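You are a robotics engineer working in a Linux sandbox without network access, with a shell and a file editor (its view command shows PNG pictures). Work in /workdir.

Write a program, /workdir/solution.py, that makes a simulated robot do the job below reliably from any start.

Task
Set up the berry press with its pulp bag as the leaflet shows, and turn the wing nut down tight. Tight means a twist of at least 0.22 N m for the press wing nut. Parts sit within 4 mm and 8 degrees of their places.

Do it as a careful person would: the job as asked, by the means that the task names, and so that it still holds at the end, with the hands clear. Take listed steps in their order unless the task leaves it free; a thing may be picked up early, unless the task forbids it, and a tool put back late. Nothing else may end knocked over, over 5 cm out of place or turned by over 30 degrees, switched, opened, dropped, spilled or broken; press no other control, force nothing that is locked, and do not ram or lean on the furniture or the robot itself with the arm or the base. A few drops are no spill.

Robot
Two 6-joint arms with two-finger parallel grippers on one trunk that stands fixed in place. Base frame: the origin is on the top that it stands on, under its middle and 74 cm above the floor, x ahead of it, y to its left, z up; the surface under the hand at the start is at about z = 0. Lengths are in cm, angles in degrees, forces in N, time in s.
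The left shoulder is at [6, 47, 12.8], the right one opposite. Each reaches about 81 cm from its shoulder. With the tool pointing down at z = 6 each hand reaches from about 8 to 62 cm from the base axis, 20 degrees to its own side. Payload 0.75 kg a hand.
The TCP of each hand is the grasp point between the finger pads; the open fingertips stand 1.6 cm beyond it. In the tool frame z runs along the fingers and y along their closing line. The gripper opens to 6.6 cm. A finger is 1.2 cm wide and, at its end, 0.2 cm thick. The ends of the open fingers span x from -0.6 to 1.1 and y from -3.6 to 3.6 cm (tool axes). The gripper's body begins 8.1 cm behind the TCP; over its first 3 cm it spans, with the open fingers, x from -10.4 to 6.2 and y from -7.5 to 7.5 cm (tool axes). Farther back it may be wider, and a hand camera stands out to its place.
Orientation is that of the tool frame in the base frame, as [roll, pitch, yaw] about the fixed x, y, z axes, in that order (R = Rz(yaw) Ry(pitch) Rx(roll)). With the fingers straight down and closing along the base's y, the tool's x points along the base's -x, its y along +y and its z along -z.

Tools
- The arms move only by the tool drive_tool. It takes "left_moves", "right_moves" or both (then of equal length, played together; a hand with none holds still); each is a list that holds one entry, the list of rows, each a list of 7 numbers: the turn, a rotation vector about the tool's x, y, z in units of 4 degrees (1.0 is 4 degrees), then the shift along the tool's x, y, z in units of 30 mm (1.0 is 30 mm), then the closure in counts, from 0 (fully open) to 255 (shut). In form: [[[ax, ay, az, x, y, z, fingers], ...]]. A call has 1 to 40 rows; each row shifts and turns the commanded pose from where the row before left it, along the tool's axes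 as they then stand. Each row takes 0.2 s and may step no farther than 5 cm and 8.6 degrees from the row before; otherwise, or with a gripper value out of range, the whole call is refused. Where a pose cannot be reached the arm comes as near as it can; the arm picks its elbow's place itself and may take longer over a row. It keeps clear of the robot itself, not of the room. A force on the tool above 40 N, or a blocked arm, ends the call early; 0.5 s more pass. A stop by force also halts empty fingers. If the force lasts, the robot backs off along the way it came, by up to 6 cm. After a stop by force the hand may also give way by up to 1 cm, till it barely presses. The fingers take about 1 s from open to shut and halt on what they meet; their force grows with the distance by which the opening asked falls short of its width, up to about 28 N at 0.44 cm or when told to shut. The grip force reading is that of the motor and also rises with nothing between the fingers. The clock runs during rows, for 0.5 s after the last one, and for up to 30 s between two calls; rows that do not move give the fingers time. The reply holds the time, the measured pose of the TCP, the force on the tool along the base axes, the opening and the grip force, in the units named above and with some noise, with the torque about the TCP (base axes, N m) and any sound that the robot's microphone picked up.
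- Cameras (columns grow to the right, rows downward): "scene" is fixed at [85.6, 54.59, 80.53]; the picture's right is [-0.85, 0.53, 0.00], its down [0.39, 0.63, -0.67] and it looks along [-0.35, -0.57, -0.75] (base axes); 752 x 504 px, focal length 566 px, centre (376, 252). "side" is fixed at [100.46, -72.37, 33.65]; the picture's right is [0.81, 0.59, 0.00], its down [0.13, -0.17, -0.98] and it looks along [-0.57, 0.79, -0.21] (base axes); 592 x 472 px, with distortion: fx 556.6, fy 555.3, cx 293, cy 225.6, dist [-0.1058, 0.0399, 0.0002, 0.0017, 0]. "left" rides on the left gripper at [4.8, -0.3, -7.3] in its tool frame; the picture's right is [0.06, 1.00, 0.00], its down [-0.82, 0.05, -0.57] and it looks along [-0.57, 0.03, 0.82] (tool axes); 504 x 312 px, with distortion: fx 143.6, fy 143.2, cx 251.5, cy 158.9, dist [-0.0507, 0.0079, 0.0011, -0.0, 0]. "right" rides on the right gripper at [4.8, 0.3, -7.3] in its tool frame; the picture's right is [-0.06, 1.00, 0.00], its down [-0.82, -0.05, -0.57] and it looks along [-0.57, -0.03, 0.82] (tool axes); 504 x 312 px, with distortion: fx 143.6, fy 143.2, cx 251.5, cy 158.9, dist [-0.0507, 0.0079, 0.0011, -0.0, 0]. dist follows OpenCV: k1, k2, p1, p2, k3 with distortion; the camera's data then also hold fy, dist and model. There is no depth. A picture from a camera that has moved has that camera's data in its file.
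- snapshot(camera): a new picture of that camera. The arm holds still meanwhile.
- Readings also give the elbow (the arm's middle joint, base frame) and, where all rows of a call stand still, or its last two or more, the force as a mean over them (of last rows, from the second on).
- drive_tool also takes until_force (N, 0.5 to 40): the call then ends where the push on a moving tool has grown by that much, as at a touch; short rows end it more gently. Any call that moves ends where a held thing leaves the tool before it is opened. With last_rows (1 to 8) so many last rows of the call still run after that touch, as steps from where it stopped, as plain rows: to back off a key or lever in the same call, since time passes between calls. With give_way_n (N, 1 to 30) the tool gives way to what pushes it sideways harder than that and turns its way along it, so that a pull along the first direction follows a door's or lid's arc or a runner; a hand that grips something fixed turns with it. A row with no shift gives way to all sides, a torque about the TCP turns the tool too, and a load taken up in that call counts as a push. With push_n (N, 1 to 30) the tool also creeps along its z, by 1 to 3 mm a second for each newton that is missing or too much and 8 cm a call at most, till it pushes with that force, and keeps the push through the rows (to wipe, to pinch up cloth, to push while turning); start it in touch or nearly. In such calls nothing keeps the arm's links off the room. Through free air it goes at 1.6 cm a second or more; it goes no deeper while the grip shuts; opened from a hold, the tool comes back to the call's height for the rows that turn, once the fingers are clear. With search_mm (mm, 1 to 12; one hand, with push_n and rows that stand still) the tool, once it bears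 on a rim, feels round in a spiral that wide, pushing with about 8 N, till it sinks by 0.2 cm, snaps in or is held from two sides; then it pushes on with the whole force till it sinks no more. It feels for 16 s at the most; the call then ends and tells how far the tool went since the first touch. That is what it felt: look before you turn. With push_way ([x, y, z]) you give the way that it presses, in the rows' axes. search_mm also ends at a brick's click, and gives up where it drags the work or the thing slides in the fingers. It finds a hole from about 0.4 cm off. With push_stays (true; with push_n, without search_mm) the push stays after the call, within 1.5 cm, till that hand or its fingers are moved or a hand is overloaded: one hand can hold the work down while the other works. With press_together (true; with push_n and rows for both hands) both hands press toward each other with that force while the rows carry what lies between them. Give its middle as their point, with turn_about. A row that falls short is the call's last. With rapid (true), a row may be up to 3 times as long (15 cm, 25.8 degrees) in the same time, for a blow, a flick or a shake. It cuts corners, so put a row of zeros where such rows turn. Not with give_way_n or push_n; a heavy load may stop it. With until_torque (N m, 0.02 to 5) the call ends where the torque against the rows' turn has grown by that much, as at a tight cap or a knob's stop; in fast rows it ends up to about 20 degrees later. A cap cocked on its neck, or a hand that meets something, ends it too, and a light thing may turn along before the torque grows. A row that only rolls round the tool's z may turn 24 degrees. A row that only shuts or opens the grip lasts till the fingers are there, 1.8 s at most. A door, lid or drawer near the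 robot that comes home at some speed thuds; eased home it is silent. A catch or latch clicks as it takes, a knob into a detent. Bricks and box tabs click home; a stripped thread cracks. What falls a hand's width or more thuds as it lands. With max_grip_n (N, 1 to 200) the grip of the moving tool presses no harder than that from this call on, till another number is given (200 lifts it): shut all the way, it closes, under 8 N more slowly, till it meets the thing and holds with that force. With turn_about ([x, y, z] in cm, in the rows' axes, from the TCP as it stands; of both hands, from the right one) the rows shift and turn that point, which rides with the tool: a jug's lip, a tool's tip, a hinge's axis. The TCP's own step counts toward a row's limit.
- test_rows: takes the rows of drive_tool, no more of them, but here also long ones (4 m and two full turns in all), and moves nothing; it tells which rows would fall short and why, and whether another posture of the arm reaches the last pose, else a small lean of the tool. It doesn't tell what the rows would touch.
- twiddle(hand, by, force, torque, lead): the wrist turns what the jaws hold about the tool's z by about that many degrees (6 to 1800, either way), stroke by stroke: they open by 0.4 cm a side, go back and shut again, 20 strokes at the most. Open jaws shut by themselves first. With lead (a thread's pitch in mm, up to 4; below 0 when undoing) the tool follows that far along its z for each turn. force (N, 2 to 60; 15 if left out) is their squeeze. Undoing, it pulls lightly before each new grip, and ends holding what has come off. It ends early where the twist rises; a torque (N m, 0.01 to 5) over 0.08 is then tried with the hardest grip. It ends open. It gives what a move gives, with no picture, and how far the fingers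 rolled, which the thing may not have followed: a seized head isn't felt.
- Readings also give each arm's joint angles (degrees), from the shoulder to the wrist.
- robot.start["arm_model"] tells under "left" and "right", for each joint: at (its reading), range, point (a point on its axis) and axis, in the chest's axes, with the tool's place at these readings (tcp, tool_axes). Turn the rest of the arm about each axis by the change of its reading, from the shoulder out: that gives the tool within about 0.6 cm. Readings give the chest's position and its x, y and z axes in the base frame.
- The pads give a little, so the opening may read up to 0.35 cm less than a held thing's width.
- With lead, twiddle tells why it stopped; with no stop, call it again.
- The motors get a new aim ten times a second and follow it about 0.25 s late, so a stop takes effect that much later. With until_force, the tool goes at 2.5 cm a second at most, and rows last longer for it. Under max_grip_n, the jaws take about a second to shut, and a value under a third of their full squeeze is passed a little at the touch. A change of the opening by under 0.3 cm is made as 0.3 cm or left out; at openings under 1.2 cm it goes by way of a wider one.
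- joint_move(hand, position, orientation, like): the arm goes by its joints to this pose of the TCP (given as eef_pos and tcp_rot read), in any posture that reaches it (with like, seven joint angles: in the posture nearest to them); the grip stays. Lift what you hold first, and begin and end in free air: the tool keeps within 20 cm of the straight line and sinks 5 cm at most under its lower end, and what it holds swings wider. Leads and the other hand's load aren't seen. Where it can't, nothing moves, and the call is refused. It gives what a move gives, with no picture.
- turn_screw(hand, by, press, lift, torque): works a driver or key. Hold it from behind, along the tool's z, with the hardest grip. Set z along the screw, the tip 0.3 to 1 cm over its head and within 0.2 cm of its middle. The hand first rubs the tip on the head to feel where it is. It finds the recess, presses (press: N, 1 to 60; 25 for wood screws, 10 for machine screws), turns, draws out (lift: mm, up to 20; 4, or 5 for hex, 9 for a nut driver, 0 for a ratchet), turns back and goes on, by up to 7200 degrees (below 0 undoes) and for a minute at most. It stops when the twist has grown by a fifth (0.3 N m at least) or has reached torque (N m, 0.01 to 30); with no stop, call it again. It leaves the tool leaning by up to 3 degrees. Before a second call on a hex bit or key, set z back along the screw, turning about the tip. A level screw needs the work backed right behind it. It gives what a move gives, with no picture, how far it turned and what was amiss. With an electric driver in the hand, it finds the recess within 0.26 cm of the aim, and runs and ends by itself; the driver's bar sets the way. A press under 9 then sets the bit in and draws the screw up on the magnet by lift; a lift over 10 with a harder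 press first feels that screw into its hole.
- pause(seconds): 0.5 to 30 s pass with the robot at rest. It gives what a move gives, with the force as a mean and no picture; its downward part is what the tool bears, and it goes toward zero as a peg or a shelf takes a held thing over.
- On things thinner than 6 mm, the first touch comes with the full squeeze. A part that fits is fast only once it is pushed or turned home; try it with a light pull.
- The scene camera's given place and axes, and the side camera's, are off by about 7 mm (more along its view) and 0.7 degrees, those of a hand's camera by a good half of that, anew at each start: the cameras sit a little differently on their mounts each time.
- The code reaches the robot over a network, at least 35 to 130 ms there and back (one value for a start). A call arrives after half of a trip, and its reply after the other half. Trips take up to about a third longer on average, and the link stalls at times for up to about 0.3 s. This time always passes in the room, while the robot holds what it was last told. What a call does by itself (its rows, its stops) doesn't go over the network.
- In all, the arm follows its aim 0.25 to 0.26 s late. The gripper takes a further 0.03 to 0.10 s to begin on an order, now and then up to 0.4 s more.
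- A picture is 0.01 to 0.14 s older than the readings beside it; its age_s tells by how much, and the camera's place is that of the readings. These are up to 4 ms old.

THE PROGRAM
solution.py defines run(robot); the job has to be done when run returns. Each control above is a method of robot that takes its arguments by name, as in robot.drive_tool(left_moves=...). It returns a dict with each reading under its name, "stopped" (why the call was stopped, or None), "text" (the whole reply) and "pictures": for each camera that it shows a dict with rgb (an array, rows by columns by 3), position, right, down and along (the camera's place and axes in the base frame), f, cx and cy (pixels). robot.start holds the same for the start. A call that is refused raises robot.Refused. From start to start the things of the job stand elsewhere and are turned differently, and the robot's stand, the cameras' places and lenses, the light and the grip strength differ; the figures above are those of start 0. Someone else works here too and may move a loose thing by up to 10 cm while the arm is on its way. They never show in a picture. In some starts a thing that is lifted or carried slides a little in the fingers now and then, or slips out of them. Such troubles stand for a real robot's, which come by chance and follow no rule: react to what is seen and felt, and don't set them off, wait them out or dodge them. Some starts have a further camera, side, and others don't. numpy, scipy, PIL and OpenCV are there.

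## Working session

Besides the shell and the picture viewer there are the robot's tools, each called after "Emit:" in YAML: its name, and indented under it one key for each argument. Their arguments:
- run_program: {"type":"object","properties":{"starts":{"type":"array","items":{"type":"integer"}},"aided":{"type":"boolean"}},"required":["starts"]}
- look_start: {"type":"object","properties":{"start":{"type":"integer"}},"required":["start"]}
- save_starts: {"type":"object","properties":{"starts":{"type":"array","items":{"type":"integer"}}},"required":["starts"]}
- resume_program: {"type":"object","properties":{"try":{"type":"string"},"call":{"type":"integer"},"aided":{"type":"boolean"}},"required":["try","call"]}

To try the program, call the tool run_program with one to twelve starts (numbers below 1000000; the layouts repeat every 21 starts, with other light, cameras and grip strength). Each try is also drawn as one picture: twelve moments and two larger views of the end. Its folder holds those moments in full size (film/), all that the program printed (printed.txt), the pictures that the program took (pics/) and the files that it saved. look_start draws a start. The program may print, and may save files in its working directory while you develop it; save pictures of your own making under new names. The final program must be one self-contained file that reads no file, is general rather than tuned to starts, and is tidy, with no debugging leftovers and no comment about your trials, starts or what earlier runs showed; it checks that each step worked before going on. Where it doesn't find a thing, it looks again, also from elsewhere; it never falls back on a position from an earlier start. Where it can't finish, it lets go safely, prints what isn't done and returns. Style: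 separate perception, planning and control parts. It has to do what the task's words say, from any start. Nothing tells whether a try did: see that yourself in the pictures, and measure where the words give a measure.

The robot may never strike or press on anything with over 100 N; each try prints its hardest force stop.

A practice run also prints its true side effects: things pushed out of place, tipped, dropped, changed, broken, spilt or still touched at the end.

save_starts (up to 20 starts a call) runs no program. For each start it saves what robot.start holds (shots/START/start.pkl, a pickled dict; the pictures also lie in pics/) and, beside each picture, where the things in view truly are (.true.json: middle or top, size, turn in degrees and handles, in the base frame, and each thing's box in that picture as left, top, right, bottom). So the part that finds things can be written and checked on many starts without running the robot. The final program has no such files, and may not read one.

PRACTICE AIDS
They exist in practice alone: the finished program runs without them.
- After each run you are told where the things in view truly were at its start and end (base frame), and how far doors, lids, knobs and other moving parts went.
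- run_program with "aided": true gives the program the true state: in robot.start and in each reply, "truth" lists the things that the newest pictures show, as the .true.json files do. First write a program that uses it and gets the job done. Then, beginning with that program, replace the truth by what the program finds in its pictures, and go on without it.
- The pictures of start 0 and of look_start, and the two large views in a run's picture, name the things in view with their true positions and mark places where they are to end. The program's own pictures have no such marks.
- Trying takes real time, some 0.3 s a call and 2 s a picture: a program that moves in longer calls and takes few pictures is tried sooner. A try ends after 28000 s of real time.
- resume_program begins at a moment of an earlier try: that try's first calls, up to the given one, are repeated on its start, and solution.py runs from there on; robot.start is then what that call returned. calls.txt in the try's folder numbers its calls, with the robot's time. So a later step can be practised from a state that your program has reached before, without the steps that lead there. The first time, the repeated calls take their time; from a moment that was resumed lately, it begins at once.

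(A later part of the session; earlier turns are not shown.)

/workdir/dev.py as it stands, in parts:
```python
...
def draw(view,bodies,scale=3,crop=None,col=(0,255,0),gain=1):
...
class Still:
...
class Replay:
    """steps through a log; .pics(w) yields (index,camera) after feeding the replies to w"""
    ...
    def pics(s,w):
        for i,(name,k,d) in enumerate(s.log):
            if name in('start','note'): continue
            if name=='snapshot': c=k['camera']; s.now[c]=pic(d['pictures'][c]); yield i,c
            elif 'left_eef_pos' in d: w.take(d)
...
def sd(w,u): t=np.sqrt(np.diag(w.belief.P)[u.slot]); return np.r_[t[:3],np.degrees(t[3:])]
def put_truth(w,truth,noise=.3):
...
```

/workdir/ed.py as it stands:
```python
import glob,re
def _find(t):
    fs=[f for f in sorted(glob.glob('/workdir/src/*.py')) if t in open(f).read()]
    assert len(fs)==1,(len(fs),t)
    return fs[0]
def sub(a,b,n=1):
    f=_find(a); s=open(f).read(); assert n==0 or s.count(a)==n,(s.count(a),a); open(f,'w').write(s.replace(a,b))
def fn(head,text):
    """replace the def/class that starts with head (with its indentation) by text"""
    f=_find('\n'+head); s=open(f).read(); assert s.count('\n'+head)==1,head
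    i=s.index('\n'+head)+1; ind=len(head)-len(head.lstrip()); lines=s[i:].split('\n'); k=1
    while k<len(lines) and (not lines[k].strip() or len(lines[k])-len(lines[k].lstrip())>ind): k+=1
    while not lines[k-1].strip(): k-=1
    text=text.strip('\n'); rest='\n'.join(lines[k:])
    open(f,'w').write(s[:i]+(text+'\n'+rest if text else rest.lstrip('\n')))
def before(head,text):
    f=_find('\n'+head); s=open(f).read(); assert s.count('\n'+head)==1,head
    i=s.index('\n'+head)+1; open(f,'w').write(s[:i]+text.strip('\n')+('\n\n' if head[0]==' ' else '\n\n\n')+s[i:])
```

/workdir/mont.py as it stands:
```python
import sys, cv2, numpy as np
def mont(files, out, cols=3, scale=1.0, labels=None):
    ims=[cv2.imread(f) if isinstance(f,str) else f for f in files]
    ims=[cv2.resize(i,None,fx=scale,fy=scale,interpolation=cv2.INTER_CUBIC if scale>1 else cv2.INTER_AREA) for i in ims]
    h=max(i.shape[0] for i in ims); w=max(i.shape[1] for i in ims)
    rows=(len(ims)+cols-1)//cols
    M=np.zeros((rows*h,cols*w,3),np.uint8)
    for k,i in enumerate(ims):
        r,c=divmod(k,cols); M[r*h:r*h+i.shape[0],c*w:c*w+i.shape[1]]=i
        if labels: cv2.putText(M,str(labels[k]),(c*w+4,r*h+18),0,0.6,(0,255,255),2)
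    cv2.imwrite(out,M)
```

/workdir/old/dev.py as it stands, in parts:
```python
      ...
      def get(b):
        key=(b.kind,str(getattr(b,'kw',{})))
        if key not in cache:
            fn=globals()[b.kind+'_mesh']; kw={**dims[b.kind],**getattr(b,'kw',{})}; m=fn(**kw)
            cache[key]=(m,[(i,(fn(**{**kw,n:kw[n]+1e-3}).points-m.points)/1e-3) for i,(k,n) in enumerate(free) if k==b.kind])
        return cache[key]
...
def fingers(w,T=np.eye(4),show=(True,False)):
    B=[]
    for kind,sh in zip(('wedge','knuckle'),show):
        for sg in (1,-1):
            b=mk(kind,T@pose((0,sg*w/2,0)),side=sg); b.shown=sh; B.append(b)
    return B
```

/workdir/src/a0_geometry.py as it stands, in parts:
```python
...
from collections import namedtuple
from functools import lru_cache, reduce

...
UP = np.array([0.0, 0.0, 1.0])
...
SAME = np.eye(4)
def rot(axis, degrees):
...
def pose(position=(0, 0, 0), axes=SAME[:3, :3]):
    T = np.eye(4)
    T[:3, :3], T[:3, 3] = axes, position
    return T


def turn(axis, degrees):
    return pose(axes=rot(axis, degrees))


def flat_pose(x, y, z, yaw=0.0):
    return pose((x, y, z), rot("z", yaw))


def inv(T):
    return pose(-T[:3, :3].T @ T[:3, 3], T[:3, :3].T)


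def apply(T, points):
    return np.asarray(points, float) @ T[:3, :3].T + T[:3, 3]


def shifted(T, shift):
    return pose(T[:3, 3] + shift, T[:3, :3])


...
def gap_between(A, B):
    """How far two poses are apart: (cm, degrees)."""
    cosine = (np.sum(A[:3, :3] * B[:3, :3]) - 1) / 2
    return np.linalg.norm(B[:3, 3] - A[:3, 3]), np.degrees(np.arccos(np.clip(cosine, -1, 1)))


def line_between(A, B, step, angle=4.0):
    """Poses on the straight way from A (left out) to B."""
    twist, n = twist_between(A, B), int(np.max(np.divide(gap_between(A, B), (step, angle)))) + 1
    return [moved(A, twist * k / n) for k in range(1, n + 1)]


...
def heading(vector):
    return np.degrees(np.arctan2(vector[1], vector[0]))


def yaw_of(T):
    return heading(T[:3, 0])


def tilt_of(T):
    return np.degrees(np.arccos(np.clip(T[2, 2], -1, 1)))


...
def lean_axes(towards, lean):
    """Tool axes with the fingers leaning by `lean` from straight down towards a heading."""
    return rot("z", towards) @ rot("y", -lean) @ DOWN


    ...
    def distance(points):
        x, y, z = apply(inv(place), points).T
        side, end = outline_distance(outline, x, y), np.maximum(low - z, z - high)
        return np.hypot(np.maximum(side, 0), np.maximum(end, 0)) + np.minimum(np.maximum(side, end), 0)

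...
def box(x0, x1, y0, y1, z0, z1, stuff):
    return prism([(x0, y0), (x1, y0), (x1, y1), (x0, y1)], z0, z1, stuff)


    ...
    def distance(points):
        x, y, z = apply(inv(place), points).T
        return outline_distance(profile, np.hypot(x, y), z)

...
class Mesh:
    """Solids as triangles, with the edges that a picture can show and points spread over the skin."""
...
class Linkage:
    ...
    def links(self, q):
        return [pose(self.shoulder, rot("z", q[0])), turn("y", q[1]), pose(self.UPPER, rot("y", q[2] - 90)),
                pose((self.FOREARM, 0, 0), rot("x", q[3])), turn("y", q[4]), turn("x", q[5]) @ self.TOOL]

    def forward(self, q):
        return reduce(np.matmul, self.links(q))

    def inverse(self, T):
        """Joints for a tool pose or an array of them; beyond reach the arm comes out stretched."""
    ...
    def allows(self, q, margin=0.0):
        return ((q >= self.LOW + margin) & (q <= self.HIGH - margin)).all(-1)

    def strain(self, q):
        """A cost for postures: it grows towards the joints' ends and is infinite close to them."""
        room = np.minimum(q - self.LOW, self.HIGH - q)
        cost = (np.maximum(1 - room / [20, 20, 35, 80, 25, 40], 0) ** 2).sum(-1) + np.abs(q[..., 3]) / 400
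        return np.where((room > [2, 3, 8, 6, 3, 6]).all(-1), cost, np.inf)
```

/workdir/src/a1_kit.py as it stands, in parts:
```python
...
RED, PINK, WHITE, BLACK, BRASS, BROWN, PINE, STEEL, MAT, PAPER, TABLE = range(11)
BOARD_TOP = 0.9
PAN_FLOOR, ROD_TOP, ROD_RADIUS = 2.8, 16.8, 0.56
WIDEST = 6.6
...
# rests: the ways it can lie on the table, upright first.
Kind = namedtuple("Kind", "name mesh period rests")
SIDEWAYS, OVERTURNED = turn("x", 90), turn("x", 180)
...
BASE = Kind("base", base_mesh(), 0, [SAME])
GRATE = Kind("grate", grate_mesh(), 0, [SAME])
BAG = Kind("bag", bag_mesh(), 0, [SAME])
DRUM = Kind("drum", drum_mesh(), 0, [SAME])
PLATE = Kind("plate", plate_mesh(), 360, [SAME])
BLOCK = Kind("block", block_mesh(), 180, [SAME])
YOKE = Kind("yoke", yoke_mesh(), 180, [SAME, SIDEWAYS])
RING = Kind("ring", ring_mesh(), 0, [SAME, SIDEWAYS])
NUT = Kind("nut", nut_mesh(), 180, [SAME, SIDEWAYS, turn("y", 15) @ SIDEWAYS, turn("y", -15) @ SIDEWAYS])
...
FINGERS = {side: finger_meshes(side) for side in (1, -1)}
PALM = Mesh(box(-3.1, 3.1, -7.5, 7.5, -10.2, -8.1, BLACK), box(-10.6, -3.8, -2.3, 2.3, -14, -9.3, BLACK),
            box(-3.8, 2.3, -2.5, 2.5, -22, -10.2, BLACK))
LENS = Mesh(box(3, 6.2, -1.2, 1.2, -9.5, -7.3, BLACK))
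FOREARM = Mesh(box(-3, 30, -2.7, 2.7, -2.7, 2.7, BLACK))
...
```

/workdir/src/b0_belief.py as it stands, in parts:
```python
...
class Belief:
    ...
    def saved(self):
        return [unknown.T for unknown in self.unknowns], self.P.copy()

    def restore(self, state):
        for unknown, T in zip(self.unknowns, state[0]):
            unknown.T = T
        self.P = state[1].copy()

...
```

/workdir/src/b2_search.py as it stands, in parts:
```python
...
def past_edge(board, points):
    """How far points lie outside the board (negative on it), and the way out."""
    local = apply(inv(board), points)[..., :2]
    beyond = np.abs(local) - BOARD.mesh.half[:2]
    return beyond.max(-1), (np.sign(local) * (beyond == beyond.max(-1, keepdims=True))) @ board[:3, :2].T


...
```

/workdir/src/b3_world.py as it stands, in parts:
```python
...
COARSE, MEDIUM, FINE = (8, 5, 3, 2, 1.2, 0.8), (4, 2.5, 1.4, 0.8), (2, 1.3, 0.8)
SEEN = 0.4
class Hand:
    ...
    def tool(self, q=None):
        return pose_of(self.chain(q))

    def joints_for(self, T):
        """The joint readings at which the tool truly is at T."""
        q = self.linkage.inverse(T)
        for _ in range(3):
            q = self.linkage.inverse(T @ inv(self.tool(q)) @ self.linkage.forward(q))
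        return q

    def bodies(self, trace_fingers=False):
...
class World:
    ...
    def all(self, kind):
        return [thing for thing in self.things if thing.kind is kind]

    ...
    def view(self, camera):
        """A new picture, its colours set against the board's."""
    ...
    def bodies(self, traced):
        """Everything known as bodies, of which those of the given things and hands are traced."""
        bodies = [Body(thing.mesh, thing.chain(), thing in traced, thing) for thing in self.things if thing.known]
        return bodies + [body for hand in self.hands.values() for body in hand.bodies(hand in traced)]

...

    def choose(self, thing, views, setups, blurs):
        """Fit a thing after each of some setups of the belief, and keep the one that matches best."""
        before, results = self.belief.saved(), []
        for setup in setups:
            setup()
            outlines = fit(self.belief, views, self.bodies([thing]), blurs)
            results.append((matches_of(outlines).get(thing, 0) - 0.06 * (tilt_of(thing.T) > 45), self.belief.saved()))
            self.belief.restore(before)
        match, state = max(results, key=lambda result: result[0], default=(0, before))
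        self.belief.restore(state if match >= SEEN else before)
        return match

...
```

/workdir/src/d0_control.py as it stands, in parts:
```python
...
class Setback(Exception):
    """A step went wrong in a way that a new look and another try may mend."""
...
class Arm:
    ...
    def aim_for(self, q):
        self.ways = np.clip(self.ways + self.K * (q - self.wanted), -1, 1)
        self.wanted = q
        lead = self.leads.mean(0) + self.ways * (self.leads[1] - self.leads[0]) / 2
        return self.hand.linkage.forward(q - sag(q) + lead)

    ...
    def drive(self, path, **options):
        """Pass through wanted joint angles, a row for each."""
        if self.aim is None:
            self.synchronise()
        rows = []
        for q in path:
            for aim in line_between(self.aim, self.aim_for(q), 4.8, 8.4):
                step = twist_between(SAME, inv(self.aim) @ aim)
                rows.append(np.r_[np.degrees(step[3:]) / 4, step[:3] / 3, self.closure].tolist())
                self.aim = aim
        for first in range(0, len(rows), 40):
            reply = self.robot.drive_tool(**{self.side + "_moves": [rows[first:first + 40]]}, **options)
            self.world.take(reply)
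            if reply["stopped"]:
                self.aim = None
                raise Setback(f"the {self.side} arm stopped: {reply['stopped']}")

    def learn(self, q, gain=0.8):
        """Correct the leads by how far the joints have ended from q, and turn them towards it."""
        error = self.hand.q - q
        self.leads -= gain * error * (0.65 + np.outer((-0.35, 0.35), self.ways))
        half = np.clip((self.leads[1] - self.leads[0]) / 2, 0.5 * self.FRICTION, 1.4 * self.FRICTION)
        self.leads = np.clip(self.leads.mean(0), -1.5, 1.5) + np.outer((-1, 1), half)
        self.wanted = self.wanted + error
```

```bash
cd /workdir && cat > src/c0_planning.py <<'E'


# =============================================================================
# Planning: clearance and routes
# =============================================================================

PINCH = np.array([0.3, 0.0, 1.15])
BACK_OFF = 4.5
HAND_BOX = Mesh(box(-3, 6.2, -6.5, 6.5, -9.5, 1.6, BLACK))


@lru_cache(None)
def cloud(mesh, spacing):
    """Points all over a mesh, its corners first."""
    points = [mesh.points]
    for corners in mesh.points[mesh.faces]:
        n = int(2 * np.linalg.norm(corners - np.roll(corners, 1, 0), axis=1).max() / spacing) + 1
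        points.append(np.array([(i, j, n - i - j) for i in range(n + 1) for j in range(n + 1 - i)]) @ corners / n)
    points = np.vstack(points)
    return points[np.unique(np.round(points / spacing), axis=0, return_index=True)[1]]


@lru_cache(None)
def hand_cloud(width):
    """Points on the hand in the tool's axes, and the room that each needs: the farther from the pinch, the more."""
    points = [cloud(PALM, 1.4), cloud(LENS, 1.0)]
    for side, (wedge, knuckle) in FINGERS.items():
        points.append(np.vstack([cloud(wedge, 0.45), cloud(knuckle, 0.9)]) + (0, side * (width / 2 + 0.1), 0))
    points = np.vstack(points)
    return points, 0.08 + 0.06 * (1.6 - points[:, 2])


def backed_off(T, distance=BACK_OFF):
    return T @ pose((0, 0, -distance))


class Room:
    """What is in the way of one arm just now."""

    def __init__(self, world, hand, without=None):
        self.hand, self.board = hand, world.board.T
        self.obstacles = [(thing.mesh, inv(thing.T), 1.0 * (thing is world.leaflet)) for thing in world.things
                          if thing.known and thing.holder is not hand and thing not in (without, world.board)]
        for other in world.hands.values():
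            if other is not hand:
                self.obstacles += [(body.mesh, inv(body.T), 1.5) for body in other.bodies()[:3]]
                self.obstacles.append((HAND_BOX, inv(other.tool()), 1.0))
        self.load = [apply(thing.place.T, cloud(thing.mesh, 0.9)) for thing in world.things
                     if thing.holder is hand and thing is not without]

    def gaps(self, points):
        """The distance of each point from the nearest thing."""
        return np.min([mesh.distance(apply(T, points)) - margin for mesh, T, margin in self.obstacles], 0)

    def clearance(self, T, width):
        """The room to spare with the tool at T: from things, and from the table."""
        points, needs = hand_cloud(round(width, 1))
        elbow = reduce(np.matmul, self.hand.linkage.links(self.hand.linkage.inverse(T))[:3])
        points = np.vstack([apply(T, np.vstack([points] + self.load)), apply(elbow, cloud(FOREARM, 3.0))])
        needs = np.r_[needs, np.full(sum(map(len, self.load)), 0.3), np.full(len(cloud(FOREARM, 3.0)), 1.5)]
        heights = points[:, 2] - BOARD_TOP * (past_edge(self.board, points)[0] < needs)
        return (self.gaps(points) - needs).min(), (heights - needs).min()

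    def route(self, start, end, width):
        """Joint angles to pass through on a clear way between two postures, or None."""
        linkage = self.hand.linkage
        ends = [linkage.forward(q) for q in (start, end)]
        tight = [min(self.clearance(T, width)) for T in ends]

        def is_clear(q):
            T = linkage.forward(q)
            enough = [room - 0.15 + 0.15 * gap_between(T, E)[0] for room, E in zip(tight, ends)]
            return min(self.clearance(T, width)) > min(1.5, *enough)

        def raised(T, height):
            return linkage.inverse(shifted(T, max(height - T[2, 3], 0) * UP))

        detours = [[]] + [[raised(T, height) for T in ends] for height in (9, 14, 20, 25, 30)]
        detours += [[first, ready_posture(self.hand), last] for first, last in detours[1:]]
        for k, offset in enumerate(np.random.default_rng(0).normal(0, (15, 15, 15, 15, 20, 10), (60, 6))):
            first, last = detours[1 + k % 5]
            detours.append([first, (first + last) / 2 + offset - (0, 12, 0, 0, 0, 0), last])
        for vias in detours:
            stops = [start] + [q for q in vias if linkage.allows(q)] + [end]
            probes = [q for a, b in zip(stops, stops[1:]) for q in joint_line(a, b, 1.5)]
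            if all(is_clear(q) for first in (3, 1, 2, 0) for q in probes[first::4]):
                return stops
        return None


def joint_line(a, b, step, eased=False):
    """Postures from a (left out) to b, between which the hand moves by about `step` cm."""
    shares = np.linspace(0, 1, int(np.linalg.norm((b - a) * (1, 1, 0.7, 0.4, 0.4, 0.35)) / step) + 2 + 2 * eased)[1:]
    return a + np.outer(0.5 - 0.5 * np.cos(np.pi * shares) if eased else shares, b - a)


def ready_posture(hand):
    """High over the hand's own end of the board, clear of the other arm and looking down on the parts."""
    side = np.sign(hand.linkage.shoulder[1])
    return hand.linkage.inverse(pose((42, 33 * side, 27), lean_axes(-35 * side, 15)))


# =============================================================================
# Planning: grips, and where to take a part up and put it down
# =============================================================================

# tool: the tool's pose in the part's axes. width: what the fingers close on. opening: how far they open for it.
Grip = namedtuple("Grip", "tool width opening cost")
Transfer = namedtuple("Transfer", "hand grip source target")


def pinches(point, across, width, cost=0.0, gaps=(0.9, 0.45), frame=SAME):
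    """Grips from all round a point, with the fingers closing along a heading."""
    return [Grip(pose(point) @ frame @ pose(axes=lean_axes(across + side, lean)) @ pose(-PINCH), width,
                 width + 2 * gap, cost + 0.5 * (gaps[0] - gap) + 0.15 * (lean < 0) + (lean / 130) ** 2)
            for side in (-90, 90) for lean in range(-180, 180, 9) for gap in gaps]


def wall_pinches(point, width):
    """Grips on a ring's wall, leaning away from its middle so that the hand keeps clear of the spindle."""
    return [Grip(pose(point, lean_axes(180, lean) @ rot("z", roll)) @ pose(-PINCH), width, width + 0.9, 0.0)
            for roll in (-90, 90) for lean in (30,)]


@lru_cache(None)
def grips_of(name):
    """The grips that a part offers."""
    return {
        "grate": lambda: pinches((0, 0, 1.6), 90, 2.4),
        "bag": lambda: wall_pinches((3.0, 0, 1.9), 3.9),
        "drum": lambda: pinches((5.78, 0, 5.9), 0, 0.75, gaps=(0.9,)),
        "plate": lambda: [grip for x, z in ((-2, 2), (-0.6, 2.3), (0.6, 2.3), (2, 2))
                          for grip in pinches((x, 2.6, z), 90, 1.6, 0.1 * abs(x))],
        "block": lambda: [grip for y in (-3, -2, -1, 1, 2, 3) for grip in pinches((0, y, 1.4), 0, 1.78, 0.1 * abs(y))],
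        "yoke": lambda: [grip for across in range(0, 180, 30) for grip in pinches((0, 0, 2.05), across, 2.56, 0.3)]
                        + pinches((0, 0, 0.85), 90, 3.58),
        "ring": lambda: pinches((0, 0, 0.8), 90, 3.16),
        "nut": lambda: pinches((0, 0, 1.1), 90, 2.56),
    }[name]()


def alike(kind, T):
    """The poses in which a part looks the same as at T."""
    return [T @ turn("z", yaw) for yaw in range(0, 360, kind.period or 12)]


def cheapest(bounds, cost_of):
    """The least of the pairs (cost, result) that cost_of gives for each index, given lower bounds of the costs."""
    best = (np.inf, None)
    for k in np.argsort(bounds):
        if bounds[k] >= best[0]:
            break
        best = min(best, cost_of(k), key=lambda pair: pair[0])
    return best


class Station:
    """Poses of a part at which one hand may take it up or put it down, and what each grip costs there."""

    def __init__(self, room, grips, poses, rise):
        self.room, self.grips, self.poses, self.rise = room, grips, np.array(poses), rise
        self.tools = self.poses[None] @ np.array([grip.tool for grip in grips])[:, None]
        downward, linkage = self.tools[..., 2, 2] < -0.25, room.hand.linkage
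        tools = self.tools[downward]
        self.bounds = np.full(downward.shape, np.inf)
        self.bounds[downward] = np.max([linkage.strain(linkage.inverse(T))
                                        for T in (tools, backed_off(tools), pose(rise * UP) @ tools)], 0)
        self.cost = lru_cache(None)(self.cost)

    def cost(self, g, k):
        grip, T, least = self.grips[g], self.tools[g, k], np.inf
        probes = [(backed_off(T, share * BACK_OFF), grip.opening) for share in (0, 0.3, 1)]
        for probe in probes + [(shifted(T, share * self.rise * UP), grip.width) for share in (0.5, 1)]:
            things, table = self.room.clearance(*probe)
            if min(things, table) < 0:
                return np.inf, None
            least = min(least, things)
        return self.bounds[g, k] + 1.2 * max(0.8 - least, 0), self.poses[k]

    def best(self, g):
        return cheapest(self.bounds[g], lambda k: self.cost(g, k))


def join(source, target):
    """The cheapest way from one station to another in a single grip: (cost, transfer)."""
    def cost_of(g):
        put, end = target.best(g)
        take, begin = source.best(g) if put < np.inf else (np.inf, None)
        return take + put + grips[g].cost, Transfer(source.room.hand, grips[g], begin, end)

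    grips = source.grips
    return cheapest(source.bounds.min(1) + target.bounds.min(1) + [grip.cost for grip in grips], cost_of)


def rise_from(world, thing, T):
    """How far a part at T has to go straight up to be free."""
    x, y, z = apply(inv(world.base.T), T[:3, 3])
    if np.hypot(x, y) > BASE.mesh.half[0]:
        return 3.5
    return 4.5 if thing.kind in (PLATE, BLOCK) else ROD_TOP - z + 1.5


def plan_transfer(world, thing, seat):
    """The best way to bring a part to its seat, or None."""
    options = []
    for hand in world.hands.values():
        room, grips = Room(world, hand, thing), grips_of(thing.kind.name)
        source, target = (Station(room, grips, alike(thing.kind, T), rise_from(world, thing, T)) for T in (thing.T, seat))
        options.append(join(source, target))
    return min(options, key=lambda option: option[0])
E
python - <<'E'
from ed import *
sub('Kind = namedtuple("Kind", "name mesh period rests")','Kind = namedtuple("Kind", "name mesh period rests")')
sub('self.ways + self.K * (q','self.ways + 7 * (q')
sub('    K = 12\n','')
sub('gain=0.8','gain=0.35')
E
cat > t6.py <<'E'
from dev import *
for n in eval(sys.argv[1]):
    r=Still(n); w=World(r)
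    tr=list(r.truth)
    for c in ('side','left','right'):
        for u in json.load(open(f'shots/{n}/pics/000_{c}.true.json'))['things']:
            if not any(u['centre']==t['centre'] for t in tr): tr.append(u)
    put_truth(w,tr); w.leaflet.place.T=w.board.T@pose((0,16.4,0))
    for h in w.hands.values(): h.q=ready_posture(h)
    B=flat_pose(*w.base.T[:3,3],yaw_of(w.board.T)); s=''; t0=time.time()
    P,K=w.all(PLATE),w.all(BLOCK)
    if np.cos(np.radians(yaw_of(P[0].T)-yaw_of(B)))<np.cos(np.radians(yaw_of(P[1].T)-yaw_of(B))): P=P[::-1]
    for t,seat in [(w.all(GRATE)[0],flat_pose(0,0,2.8)),(w.all(BAG)[0],flat_pose(0,0,3.33)),(w.all(DRUM)[0],flat_pose(0,0,2.8)),(P[0],flat_pose(0,0,7.33)),(P[1],flat_pose(0,0,7.33,180)),(K[0],flat_pose(-2.1,0,9.9)),(K[1],flat_pose(2.1,0,9.9)),(w.all(YOKE)[0],flat_pose(0,0,11.9)),(w.all(RING)[0],flat_pose(0,0,14.35)),(w.all(NUT)[0],flat_pose(0,0,16,30))]:
        c,tr=plan_transfer(w,t,B@seat)
        if tr:
            Ta,Tb=tr.source@tr.grip.tool,tr.target@tr.grip.tool
            s+=f'{t.kind.name[:3]} {c:.1f}{tr.hand.side[0]} {(180-tilt_of(Tb))*(1 if Tb[2,0]<.01 else -1):.0f}/{heading(Tb[:3,2]):.0f} | '
        else: s+=f'{t.kind.name[:3]} NONE | '
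        t.place.T=B@seat
    print(n,f'{time.time()-t0:.0f}s',s,flush=True)
E
export OMP_NUM_THREADS=1 OPENBLAS_NUM_THREADS=1; python t6.py "range(21)"
```

```text
0 6s gra 0.6r 45/111 | bag NONE | dru 0.4r 36/117 | pla 1.6l 45/-93 | pla NONE | blo NONE | blo 1.3l -18/-3 | yok 0.8r 45/117 | rin 0.1l 27/-57 | nut 0.1l 27/-63 | 
1 4s gra NONE | bag NONE | dru 1.4r 54/91 | pla 1.6l 45/-83 | pla 2.1l 45/-83 | blo NONE | blo NONE | yok 1.2l 45/-83 | rin 0.3l 36/-59 | nut 0.4l 36/-53 | 
2 7s gra 0.6r 45/108 | bag NONE | dru 0.4r 36/66 | pla 1.6l 45/-96 | pla 1.5l 45/-96 | blo 1.5l -27/-6 | blo 1.1l 18/-6 | yok 0.2l 27/-96 | rin 0.5r 45/72 | nut 0.2l 27/-66 | 
3 8s gra 1.2r 45/117 | bag NONE | dru 0.6r 54/87 | pla 1.6l 45/-87 | pla 1.5l 18/-87 | blo 1.5l -27/3 | blo 1.4l 18/3 | yok 0.1l 27/-87 | rin 1.2r 63/117 | nut 0.1l 27/-57 | 
4 11s gra 1.4r 45/115 | bag NONE | dru 0.5r 45/85 | pla 1.6l 45/-89 | pla 1.5l 45/-89 | blo NONE | blo 1.6l 27/1 | yok 0.7l 27/-29 | rin 0.7r 45/79 | nut 0.2l 27/-59 | 
5 7s gra 1.2r 45/110 | bag NONE | dru 0.9r 36/80 | pla 1.7l 45/-82 | pla 1.5l 45/-82 | blo NONE | blo NONE | yok 0.5l 45/-82 | rin 0.2l 36/-58 | nut 0.3l 36/-52 | 
6 6s gra 0.6r 45/107 | bag NONE | dru 0.4r 36/113 | pla 1.6l 45/-97 | pla 1.6l 45/-97 | blo NONE | blo NONE | yok 1.8l -36/-97 | rin 0.2l 36/-73 | nut NONE | 
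7 6s gra 0.7r 54/111 | bag NONE | dru 0.5r 45/81 | pla 1.6l 45/-93 | pla NONE | blo NONE | blo 1.4l 27/-3 | yok 0.7l 27/-63 | rin 1.2l 72/-105 | nut 0.3l 45/-63 | 
8 6s gra 0.6r 45/109 | bag NONE | dru 0.4r 36/79 | pla NONE | pla NONE | blo NONE | blo 1.4l -27/-5 | yok 0.9l 27/-35 | rin 0.4r 45/73 | nut 0.3l 27/-65 | 
9 8s gra 1.2r 45/93 | bag NONE | dru 0.6r 54/87 | pla 1.6l 45/-87 | pla 1.9l 18/-87 | blo NONE | blo 1.2l 27/3 | yok 0.5l 27/-57 | rin 0.0l 27/-51 | nut NONE | 
10 3s gra 0.6r 45/95 | bag NONE | dru 0.5r 45/113 | pla 1.6l 45/-97 | pla 1.7l 45/-97 | blo NONE | blo NONE | yok 1.7l 45/-37 | rin 0.2l 36/-61 | nut 0.2l 36/-67 | 
11 6s gra 0.9r 54/101 | bag NONE | dru 0.6r 54/83 | pla 1.6l 45/-91 | pla 1.5l 45/-91 | blo NONE | blo 1.4l 27/-1 | yok 1.6l 36/-91 | rin 0.1l 27/-55 | nut 0.2l 27/-61 | 
12 8s gra 1.2r 45/113 | bag NONE | dru 0.5r 45/83 | pla 1.6l 45/-91 | pla NONE | blo NONE | blo 1.4l 27/-1 | yok NONE | rin 0.2l 36/-55 | nut 0.4l 27/-61 | 
13 7s gra 0.6r 45/111 | bag NONE | dru 0.4r 36/81 | pla 1.7l -36/-93 | pla 1.5l 45/-93 | blo 1.6l -27/-3 | blo 1.2l 18/-3 | yok 0.2l 27/-93 | rin 0.6l 45/-81 | nut 0.3l 27/-63 | 
14 5s gra 0.7r 54/109 | bag NONE | dru 0.6r 54/79 | pla 1.6l 45/-95 | pla 1.8l 45/-95 | blo NONE | blo NONE | yok 1.4l 45/-35 | rin 0.1r 27/49 | nut 0.3l 45/-65 | 
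15 6s gra 0.6r 45/107 | bag NONE | dru 0.4r 36/65 | pla 1.6l 45/-97 | pla 1.5l 45/-97 | blo 1.3l -27/-7 | blo NONE | yok 0.2l 27/-97 | rin 0.4r 45/71 | nut 0.1l 27/-67 | 
16 11s gra 1.0r 45/106 | bag NONE | dru 0.7r 54/88 | pla 1.7l -36/-86 | pla 1.5l 18/-86 | blo 1.6l -27/4 | blo 1.2l 18/4 | yok 0.5l 27/-56 | rin 1.4l 54/-110 | nut 0.2l 27/-56 | 
17 7s gra 1.6r 54/107 | bag NONE | dru 0.7r 63/125 | pla 1.6l 45/-85 | pla 1.5l 45/-85 | blo NONE | blo 1.4l -18/5 | yok 0.6l 27/-25 | rin 0.5l 45/-73 | nut 0.5l 27/-55 | 
18 9s gra 1.7r 54/105 | bag NONE | dru 0.7r 63/111 | pla 1.6l 45/-87 | pla 1.5l 18/-87 | blo 1.4l -27/3 | blo 1.1l 9/3 | yok 0.5l 27/-57 | rin 0.1l 18/-51 | nut 0.1l 18/-57 | 
19 7s gra 0.6l 45/-108 | bag NONE | dru 0.7r 63/90 | pla 1.7l 45/-84 | pla 1.5l 18/-84 | blo 1.5l -27/6 | blo 1.2l 9/6 | yok 0.2l 27/-84 | rin 0.0l 27/-48 | nut 0.1l 27/-54 | 
20 5s gra 0.8r 45/108 | bag NONE | dru 0.5r 45/78 | pla 1.6l 45/-96 | pla 1.9l 45/-96 | blo NONE | blo NONE | yok 1.4l 36/-66 | rin 0.3l 36/-60 | nut 0.8l 45/-66 | 
```

```bash
cd /workdir && cat >> dev.py <<'E'
def truth_world(n):
    r=Still(n); w=World(r); tr=list(r.truth)
    for c in ('side','left','right'):
        for u in json.load(open(f'shots/{n}/pics/000_{c}.true.json'))['things']:
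            if not any(u['centre']==t['centre'] for t in tr): tr.append(u)
    put_truth(w,tr); w.leaflet.place.T=w.board.T@pose((0,16.4,0))
    for h in w.hands.values(): h.q=ready_posture(h)
    B=flat_pose(*w.base.T[:3,3],yaw_of(w.board.T)); P,K=w.all(PLATE),w.all(BLOCK)
    if np.cos(np.radians(yaw_of(P[0].T)-yaw_of(B)))<np.cos(np.radians(yaw_of(P[1].T)-yaw_of(B))): P=P[::-1]
    return w,[(t,B@s) for t,s in [(w.all(GRATE)[0],flat_pose(0,0,2.8)),(w.all(BAG)[0],flat_pose(0,0,3.33)),(w.all(DRUM)[0],flat_pose(0,0,2.8)),(P[0],flat_pose(0,0,7.33)),(P[1],flat_pose(0,0,7.33,180)),(K[0],flat_pose(-2.1,0,9.9)),(K[1],flat_pose(2.1,0,9.9)),(w.all(YOKE)[0],flat_pose(0,0,11.9)),(w.all(RING)[0],flat_pose(0,0,14.35)),(w.all(NUT)[0],flat_pose(0,0,16,30))]]
E
cat > t7.py <<'E'
from dev import *
w,steps=truth_world(int(sys.argv[1])); k=int(sys.argv[2])
for t,s in steps[:k]: t.place.T=s
t,s=steps[k]
for hand in w.hands.values():
    room,grips=Room(w,hand,t),grips_of(t.kind.name); S,D=(Station(room,grips,alike(t.kind,T),rise_from(w,t,T)) for T in (t.T,s))
    for g,grip in enumerate(grips):
        if D.bounds[g].min()==np.inf or grip.opening-grip.width>1: continue
        o=''
        for X in (S,D):
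            j=X.bounds[g].argmin(); T=X.tools[g,j]; o+=f' | {X.bounds[g,j]:.1f} {np.round(room.clearance(T,grip.opening),2)} {X.best(g)[0]:.1f}'
        if room.clearance(T,grip.opening)[0]>float(sys.argv[3]): print(hand.side[0],np.round(apply(inv(s)@T,PINCH),1),f'{(180-tilt_of(T))*(1 if T[2,0]<.01 else -1):.0f}/{heading(T[:3,2]):.0f}',o)
E
export OMP_NUM_THREADS=1 OPENBLAS_NUM_THREADS=1; python t7.py 0 5 -0.3; python t7.py 0 1 -9;  python t7.py 0 3 -0.1
```

```text
l [0.  3.  1.4] 27/-3  | 0.1 [0.05 0.69] 0.6 | 0.3 [-0.23 10.59] inf
l [0.  3.  1.4] 27/-3  | 0.1 [0.05 0.69] 0.6 | 0.3 [-0.23 10.59] inf
r [0.  3.  1.4] -27/-3  | inf [-1.75  0.69] inf | 0.1 [ 0.09 10.59] 0.9
r [0.  3.  1.4] -18/-3  | inf [-2.36  0.73] inf | 0.0 [ 0.13 10.63] 0.8
r [0.  3.  1.4] -9/-3  | inf [-2.26  0.8 ] inf | 0.1 [ 0.2 10.7] 0.8
r [0.  3.  1.4] 0/0  | inf [-2.53  0.87] inf | 0.3 [-0.06 10.77] inf
r [0.  3.  1.4] 9/-3  | inf [-2.12  0.8 ] inf | 0.1 [ 0.11 10.7 ] 0.9
r [0.  3.  1.4] 18/-3  | inf [-2.47  0.73] inf | 0.0 [ 0.05 10.63] 0.9
r [0.  3.  1.4] 27/-3  | inf [-1.85  0.69] inf | 0.1 [ 0.   10.59] 1.0
r [0.  3.  1.4] 36/-3  | inf [-1.35  0.66] inf | 0.1 [ 0.06 10.56] 1.0
r [0.  3.  1.4] 45/-3  | inf [-1.34  0.64] inf | 0.1 [ 0.04 10.54] 1.1
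r [0.  2.  1.4] -36/-3  | inf [-1.52  0.66] inf | 0.1 [-0.09 10.56] inf
r [0.  2.  1.4] -27/-3  | inf [-2.01  0.69] inf | 0.1 [ 0.09 10.59] 0.9
r [-0.   2.   1.4] -18/-3  | inf [-2.48  0.73] inf | 0.0 [ 0.13 10.63] 0.8
r [0.  2.  1.4] -9/-3  | inf [-1.99  0.8 ] inf | 0.1 [-0.2 10.7] inf
r [0.  2.  1.4] 18/-3  | inf [-2.5   0.73] inf | 0.0 [ 0.02 10.63] 1.0
r [0.  2.  1.4] 27/-3  | inf [-2.11  0.69] inf | 0.1 [ 0.09 10.59] 0.9
r [0.  2.  1.4] 36/-3  | inf [-1.6   0.66] inf | 0.1 [ 0.06 10.56] 1.0
r [0.  2.  1.4] 45/-3  | inf [-1.33  0.64] inf | 0.1 [ 0.04 10.54] 1.0
r [-0.   1.   1.4] -36/-3  | inf [-1.76  0.66] inf | 0.1 [-0.   10.56] inf
r [0.  1.  1.4] -27/-3  | inf [-2.25  0.69] inf | 0.1 [-0.07 10.59] inf
r [0.  1.  1.4] 27/-3  | inf [-2.35  0.69] inf | 0.1 [-0.15 10.59] inf
r [0.  1.  1.4] 36/-3  | inf [-1.84  0.66] inf | 0.1 [ 0.06 10.56] 1.0
r [0.  1.  1.4] 45/-3  | inf [-1.56  0.64] inf | 0.1 [ 0.03 10.54] 1.0
r [0.  1.  1.4] 54/-3  | inf [-1.52  0.64] inf | 0.1 [-0.22 10.54] inf
r [0.  1.  1.4] 27/-3  | inf [-2.47  0.69] inf | 0.1 [-0.15 10.59] inf
r [0.  1.  1.4] 36/-3  | inf [-2.53  0.66] inf | 0.1 [ 0.06 10.56] 1.0
r [0.  1.  1.4] 45/-3  | inf [-2.54  0.64] inf | 0.1 [ 0.03 10.54] 1.0
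r [0.  1.  1.4] 54/-3  | inf [-2.4   0.64] inf | 0.1 [-0.22 10.54] inf
r [-0.   1.   1.4] -36/-3  | inf [-2.52  0.66] inf | 0.1 [-0.   10.56] inf
r [0.  1.  1.4] -27/-3  | inf [-2.5   0.69] inf | 0.1 [-0.07 10.59] inf
r [0.  2.  1.4] 18/-3  | inf [-2.41  0.73] inf | 0.0 [ 0.02 10.63] 1.0
r [0.  2.  1.4] 27/-3  | inf [-2.53  0.69] inf | 0.1 [ 0.09 10.59] 0.9
r [-0.   2.   1.4] 36/-3  | inf [-2.53  0.66] inf | 0.1 [ 0.06 10.56] 1.0
r [0.  2.  1.4] 45/-3  | inf [-2.49  0.64] inf | 0.1 [ 0.04 10.54] 1.0
r [0.  2.  1.4] -36/-3  | inf [-2.53  0.66] inf | 0.1 [-0.09 10.56] inf
r [0.  2.  1.4] -27/-3  | inf [-2.51  0.69] inf | 0.1 [ 0.09 10.59] 0.9
r [-0.   2.   1.4] -18/-3  | inf [-2.53  0.73] inf | 0.0 [ 0.13 10.63] 0.8
r [-0.   2.   1.4] -9/-3  | inf [-2.53  0.8 ] inf | 0.1 [-0.2 10.7] inf
r [-0.   3.   1.4] 9/-3  | inf [-2.53  0.8 ] inf | 0.1 [ 0.11 10.7 ] 0.9
r [0.  3.  1.4] 18/-3  | inf [-2.4   0.73] inf | 0.0 [ 0.05 10.63] 0.9
r [0.  3.  1.4] 27/-3  | inf [-2.48  0.69] inf | 0.1 [ 0.   10.59] 1.0
r [0.  3.  1.4] 36/-3  | inf [-2.49  0.66] inf | 0.1 [ 0.06 10.56] 1.0
r [-0.   3.   1.4] 45/-3  | inf [-2.51  0.64] inf | 0.1 [ 0.04 10.54] 1.1
r [0.  3.  1.4] -27/-3  | inf [-2.53  0.69] inf | 0.1 [ 0.09 10.59] 0.9
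r [-0.   3.   1.4] -18/-3  | inf [-2.52  0.73] inf | 0.0 [ 0.13 10.63] 0.8
r [0.  3.  1.4] -9/-3  | inf [-2.31  0.8 ] inf | 0.1 [ 0.2 10.7] 0.8
r [0.  3.  1.4] 0/0  | inf [-2.53  0.87] inf | 0.3 [-0.06 10.77] inf
l [2.4 1.8 1.9] 30/-57  | inf [-0.66  0.18] inf | 0.0 [-0.03  3.51] inf
l [2.4 1.8 1.9] 30/-57  | inf [-0.64  0.18] inf | 0.0 [-0.02  3.51] inf
r [-2.4  1.8  1.9] 30/51  | 0.1 [2.27 0.18] 0.1 | 0.0 [-0.03  3.51] inf
r [-2.4  1.8  1.9] 30/51  | 0.1 [9.31 0.18] 0.1 | 0.0 [-0.02  3.51] inf
l [0.6 2.6 2.3] -45/-93  | 0.2 [-0.39  1.25] inf | 0.1 [0.06 8.58] 1.0
l [0.6 2.6 2.3] -36/-93  | 0.1 [0.84 1.56] 0.2 | 0.1 [0.03 8.89] 1.0
l [0.6 2.6 2.3] 45/-93  | 0.2 [0.83 1.54] 0.2 | 0.1 [0.04 8.87] 1.0
l [2.  2.6 2. ] -18/-93  | 0.1 [0.71 1.33] 0.2 | 0.1 [-0.03  8.66] inf
r [-2.   2.6  2. ] 18/87  | inf [-2.26  1.33] inf | 0.0 [0.02 8.66] 1.0
r [-0.6  2.6  2.3] 45/87  | 0.1 [-0.68  1.54] inf | 0.1 [0.08 8.87] 1.0
r [-0.6  2.6  2.3] -36/87  | 0.4 [-1.16  1.56] inf | 0.1 [0.03 8.89] 1.0
```

```bash
cd /workdir && python - <<'E'
from ed import *
sub("rows.append(np.r_[np.degrees(step[3:]) / 4, step[:3] / 3, self.closure].tolist())","rows.append(np.r_[np.degrees(step[3:]) / 4, step[:3] / 3, self.closure].round(6).tolist())")
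sub("for lean in (30,)]","for lean in (34,)]")
sub('''        self.wanted = self.wanted + error
''','''        self.wanted = self.wanted + error

    def travel(self, q):
        """Go to a posture by a clear route."""
        stops = Room(self.world, self.hand).route(self.hand.q, q, self.hand.width)
        if stops is None:
            raise Setback(f"the {self.side} arm has no clear route")
        self.drive([q for a, b in zip(stops, stops[1:]) for q in joint_line(a, b, 2.2, eased=True)])

    def glide(self, T, step=0.6):
        """Take the tool straight to a true pose."""
        self.drive([self.hand.joints_for(P) for P in line_between(self.hand.tool(self.wanted), T, step)])

    def settle(self, T, point=PINCH, tolerance=0.08):
        """In free air, correct the tool until a point of it is where it would be with the tool at T."""
        for _ in range(10):
            if np.linalg.norm((apply(self.hand.tool(), point) - apply(T, point)) * (1, 1, 0.6)) < tolerance:
                break
            self.learn(self.wanted)
            self.glide(T)
            tolerance *= 1.07

    def relax(self):
        """Stop pressing on whatever the hand touches."""
        self.wanted, self.ways = self.hand.q, np.zeros(6)
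        self.drive([self.wanted])

    def open(self, width):
        self.closure = round(255 * max(1 - width / WIDEST, 0))
        self.drive([self.wanted])

    def close(self, force):
        self.closure = 255
        self.drive([self.wanted] * 2, max_grip_n=force)
''')
fn('    def choose(self, thing, views, setups, blurs):','''
    def choose(self, owner, views, setups, blurs):
        """Fit a thing or a hand after each of some setups of the belief, and keep the one that matches best."""
        before, results = self.belief.saved(), []
        for setup in setups:
            handicap = setup() or 0
            results.append((self.match(views, [owner], blurs).get(owner, 0) - handicap, self.belief.saved()))
            self.belief.restore(before)
        match, state = max(results, key=lambda result: result[0], default=(0, before))
        self.belief.restore(state if match >= SEEN else before)
        return match

    def find_fingers(self, hand, view):
        """Learn how a hand's camera sits on its mount from where it shows the fingers."""
        def slide(right, down):
            hand.mount.T = hand.mount.T @ pose((right, down, 0))

        slides = itertools.product((-0.3, 0.3), (-0.6, -0.2, 0.2, 0.6))
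        return self.choose(hand, [view], [partial(slide, *way) for way in slides], COARSE)
''')
sub("from functools import lru_cache, reduce","from functools import lru_cache, partial, reduce")
E
cat > t3.py <<'E'
from dev import *
ims=[]
for run in ('008_start0','006_start0','006_start21','006_start42'):
    r=Replay(run); w=World(r); first={}
    for i,c in r.pics(w):
        if r.log[i-1][1]!='fingers': continue
        h=w.hands[c]; v=w.view(c); first[c]=first.get(c,0)+1
        m=w.find_fingers(h,v) if first[c]==1 else w.match([v],[h],MEDIUM)[h]
        if first[c] in (1,3,4,5): print(run,c,h.width,round(m,2),h.mount.T[:3,3],sd(w,h.mount))
        if first[c]==5: ims.append(draw(v,w.bodies([h]),2,(130,100,250,180),gain=1.5))
mont(ims[2:],'tmp/a.png',3)
E
export OMP_NUM_THREADS=1 OPENBLAS_NUM_THREADS=1; python t3.py
```

```text
008_start0 left 6.6 0.65 [ 4.58 -0.27 -7.69] [0.03 0.06 0.08 0.22 0.25 0.25]
008_start0 left 3.3 0.71 [ 4.58 -0.3  -7.68] [0.02 0.04 0.06 0.15 0.19 0.19]
008_start0 left 1.6 0.68 [ 4.58 -0.3  -7.68] [0.02 0.04 0.05 0.14 0.17 0.18]
008_start0 left 6.6 0.66 [ 4.58 -0.3  -7.69] [0.02 0.03 0.04 0.12 0.15 0.15]
008_start0 right 6.6 0.56 [ 4.85  0.26 -7.06] [0.03 0.06 0.07 0.22 0.24 0.26]
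008_start0 right 3.3 0.6 [ 4.86  0.27 -6.99] [0.02 0.04 0.05 0.15 0.17 0.2 ]
008_start0 right 1.6 0.64 [ 4.87  0.28 -6.97] [0.02 0.03 0.04 0.13 0.15 0.17]
008_start0 right 6.6 0.57 [ 4.87  0.28 -6.98] [0.02 0.03 0.04 0.12 0.14 0.15]
006_start0 right 6.6 0.55 [ 4.86  0.26 -7.04] [0.03 0.06 0.07 0.22 0.24 0.26]
006_start0 right 3.3 0.6 [ 4.86  0.27 -6.99] [0.02 0.04 0.05 0.15 0.17 0.2 ]
006_start0 right 1.6 0.65 [ 4.87  0.27 -6.97] [0.02 0.03 0.04 0.13 0.15 0.18]
006_start0 right 0.6 0.65 [ 4.88  0.28 -6.96] [0.02 0.03 0.04 0.12 0.14 0.16]
006_start0 left 6.6 0.66 [ 4.58 -0.29 -7.69] [0.03 0.06 0.08 0.22 0.25 0.25]
006_start0 left 3.3 0.73 [ 4.57 -0.3  -7.69] [0.02 0.04 0.06 0.15 0.19 0.19]
006_start0 left 1.6 0.72 [ 4.57 -0.3  -7.68] [0.02 0.03 0.05 0.14 0.17 0.18]
006_start0 left 0.6 0.72 [ 4.58 -0.3  -7.69] [0.02 0.03 0.05 0.13 0.16 0.16]
006_start21 right 6.61 0.57 [ 5.12  0.54 -7.9 ] [0.04 0.06 0.09 0.23 0.27 0.28]
006_start21 right 3.31 0.66 [ 5.13  0.56 -7.87] [0.03 0.05 0.06 0.17 0.2  0.22]
006_start21 right 1.6 0.68 [ 5.13  0.57 -7.86] [0.03 0.04 0.05 0.15 0.19 0.2 ]
006_start21 right 0.61 0.69 [ 5.14  0.56 -7.85] [0.02 0.04 0.05 0.13 0.17 0.19]
006_start21 left 6.61 0.62 [ 4.67 -0.28 -7.2 ] [0.03 0.06 0.07 0.22 0.24 0.25]
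006_start21 left 3.31 0.67 [ 4.67 -0.3  -7.15] [0.02 0.04 0.05 0.15 0.17 0.19]
006_start21 left 1.6 0.64 [ 4.68 -0.29 -7.15] [0.02 0.03 0.04 0.13 0.15 0.17]
006_start21 left 0.61 0.69 [ 4.69 -0.29 -7.14] [0.02 0.03 0.04 0.12 0.14 0.16]
006_start42 right 6.6 0.52 [ 4.72  0.49 -7.67] [0.03 0.06 0.08 0.23 0.26 0.26]
006_start42 right 3.3 0.56 [ 4.72  0.51 -7.66] [0.02 0.04 0.06 0.16 0.2  0.21]
006_start42 right 1.6 0.63 [ 4.72  0.51 -7.65] [0.02 0.04 0.05 0.14 0.18 0.19]
006_start42 right 0.61 0.63 [ 4.72  0.5  -7.64] [0.02 0.03 0.05 0.13 0.17 0.17]
006_start42 left 6.6 0.66 [ 4.82  0.02 -7.31] [0.03 0.06 0.07 0.22 0.24 0.25]
006_start42 left 3.3 0.68 [ 4.82  0.01 -7.3 ] [0.02 0.04 0.05 0.15 0.17 0.2 ]
006_start42 left 1.6 0.65 [ 4.83  0.01 -7.29] [0.02 0.03 0.05 0.14 0.16 0.18]
006_start42 left 0.61 0.7 [ 4.83  0.01 -7.28] [0.02 0.03 0.04 0.12 0.14 0.16]
```

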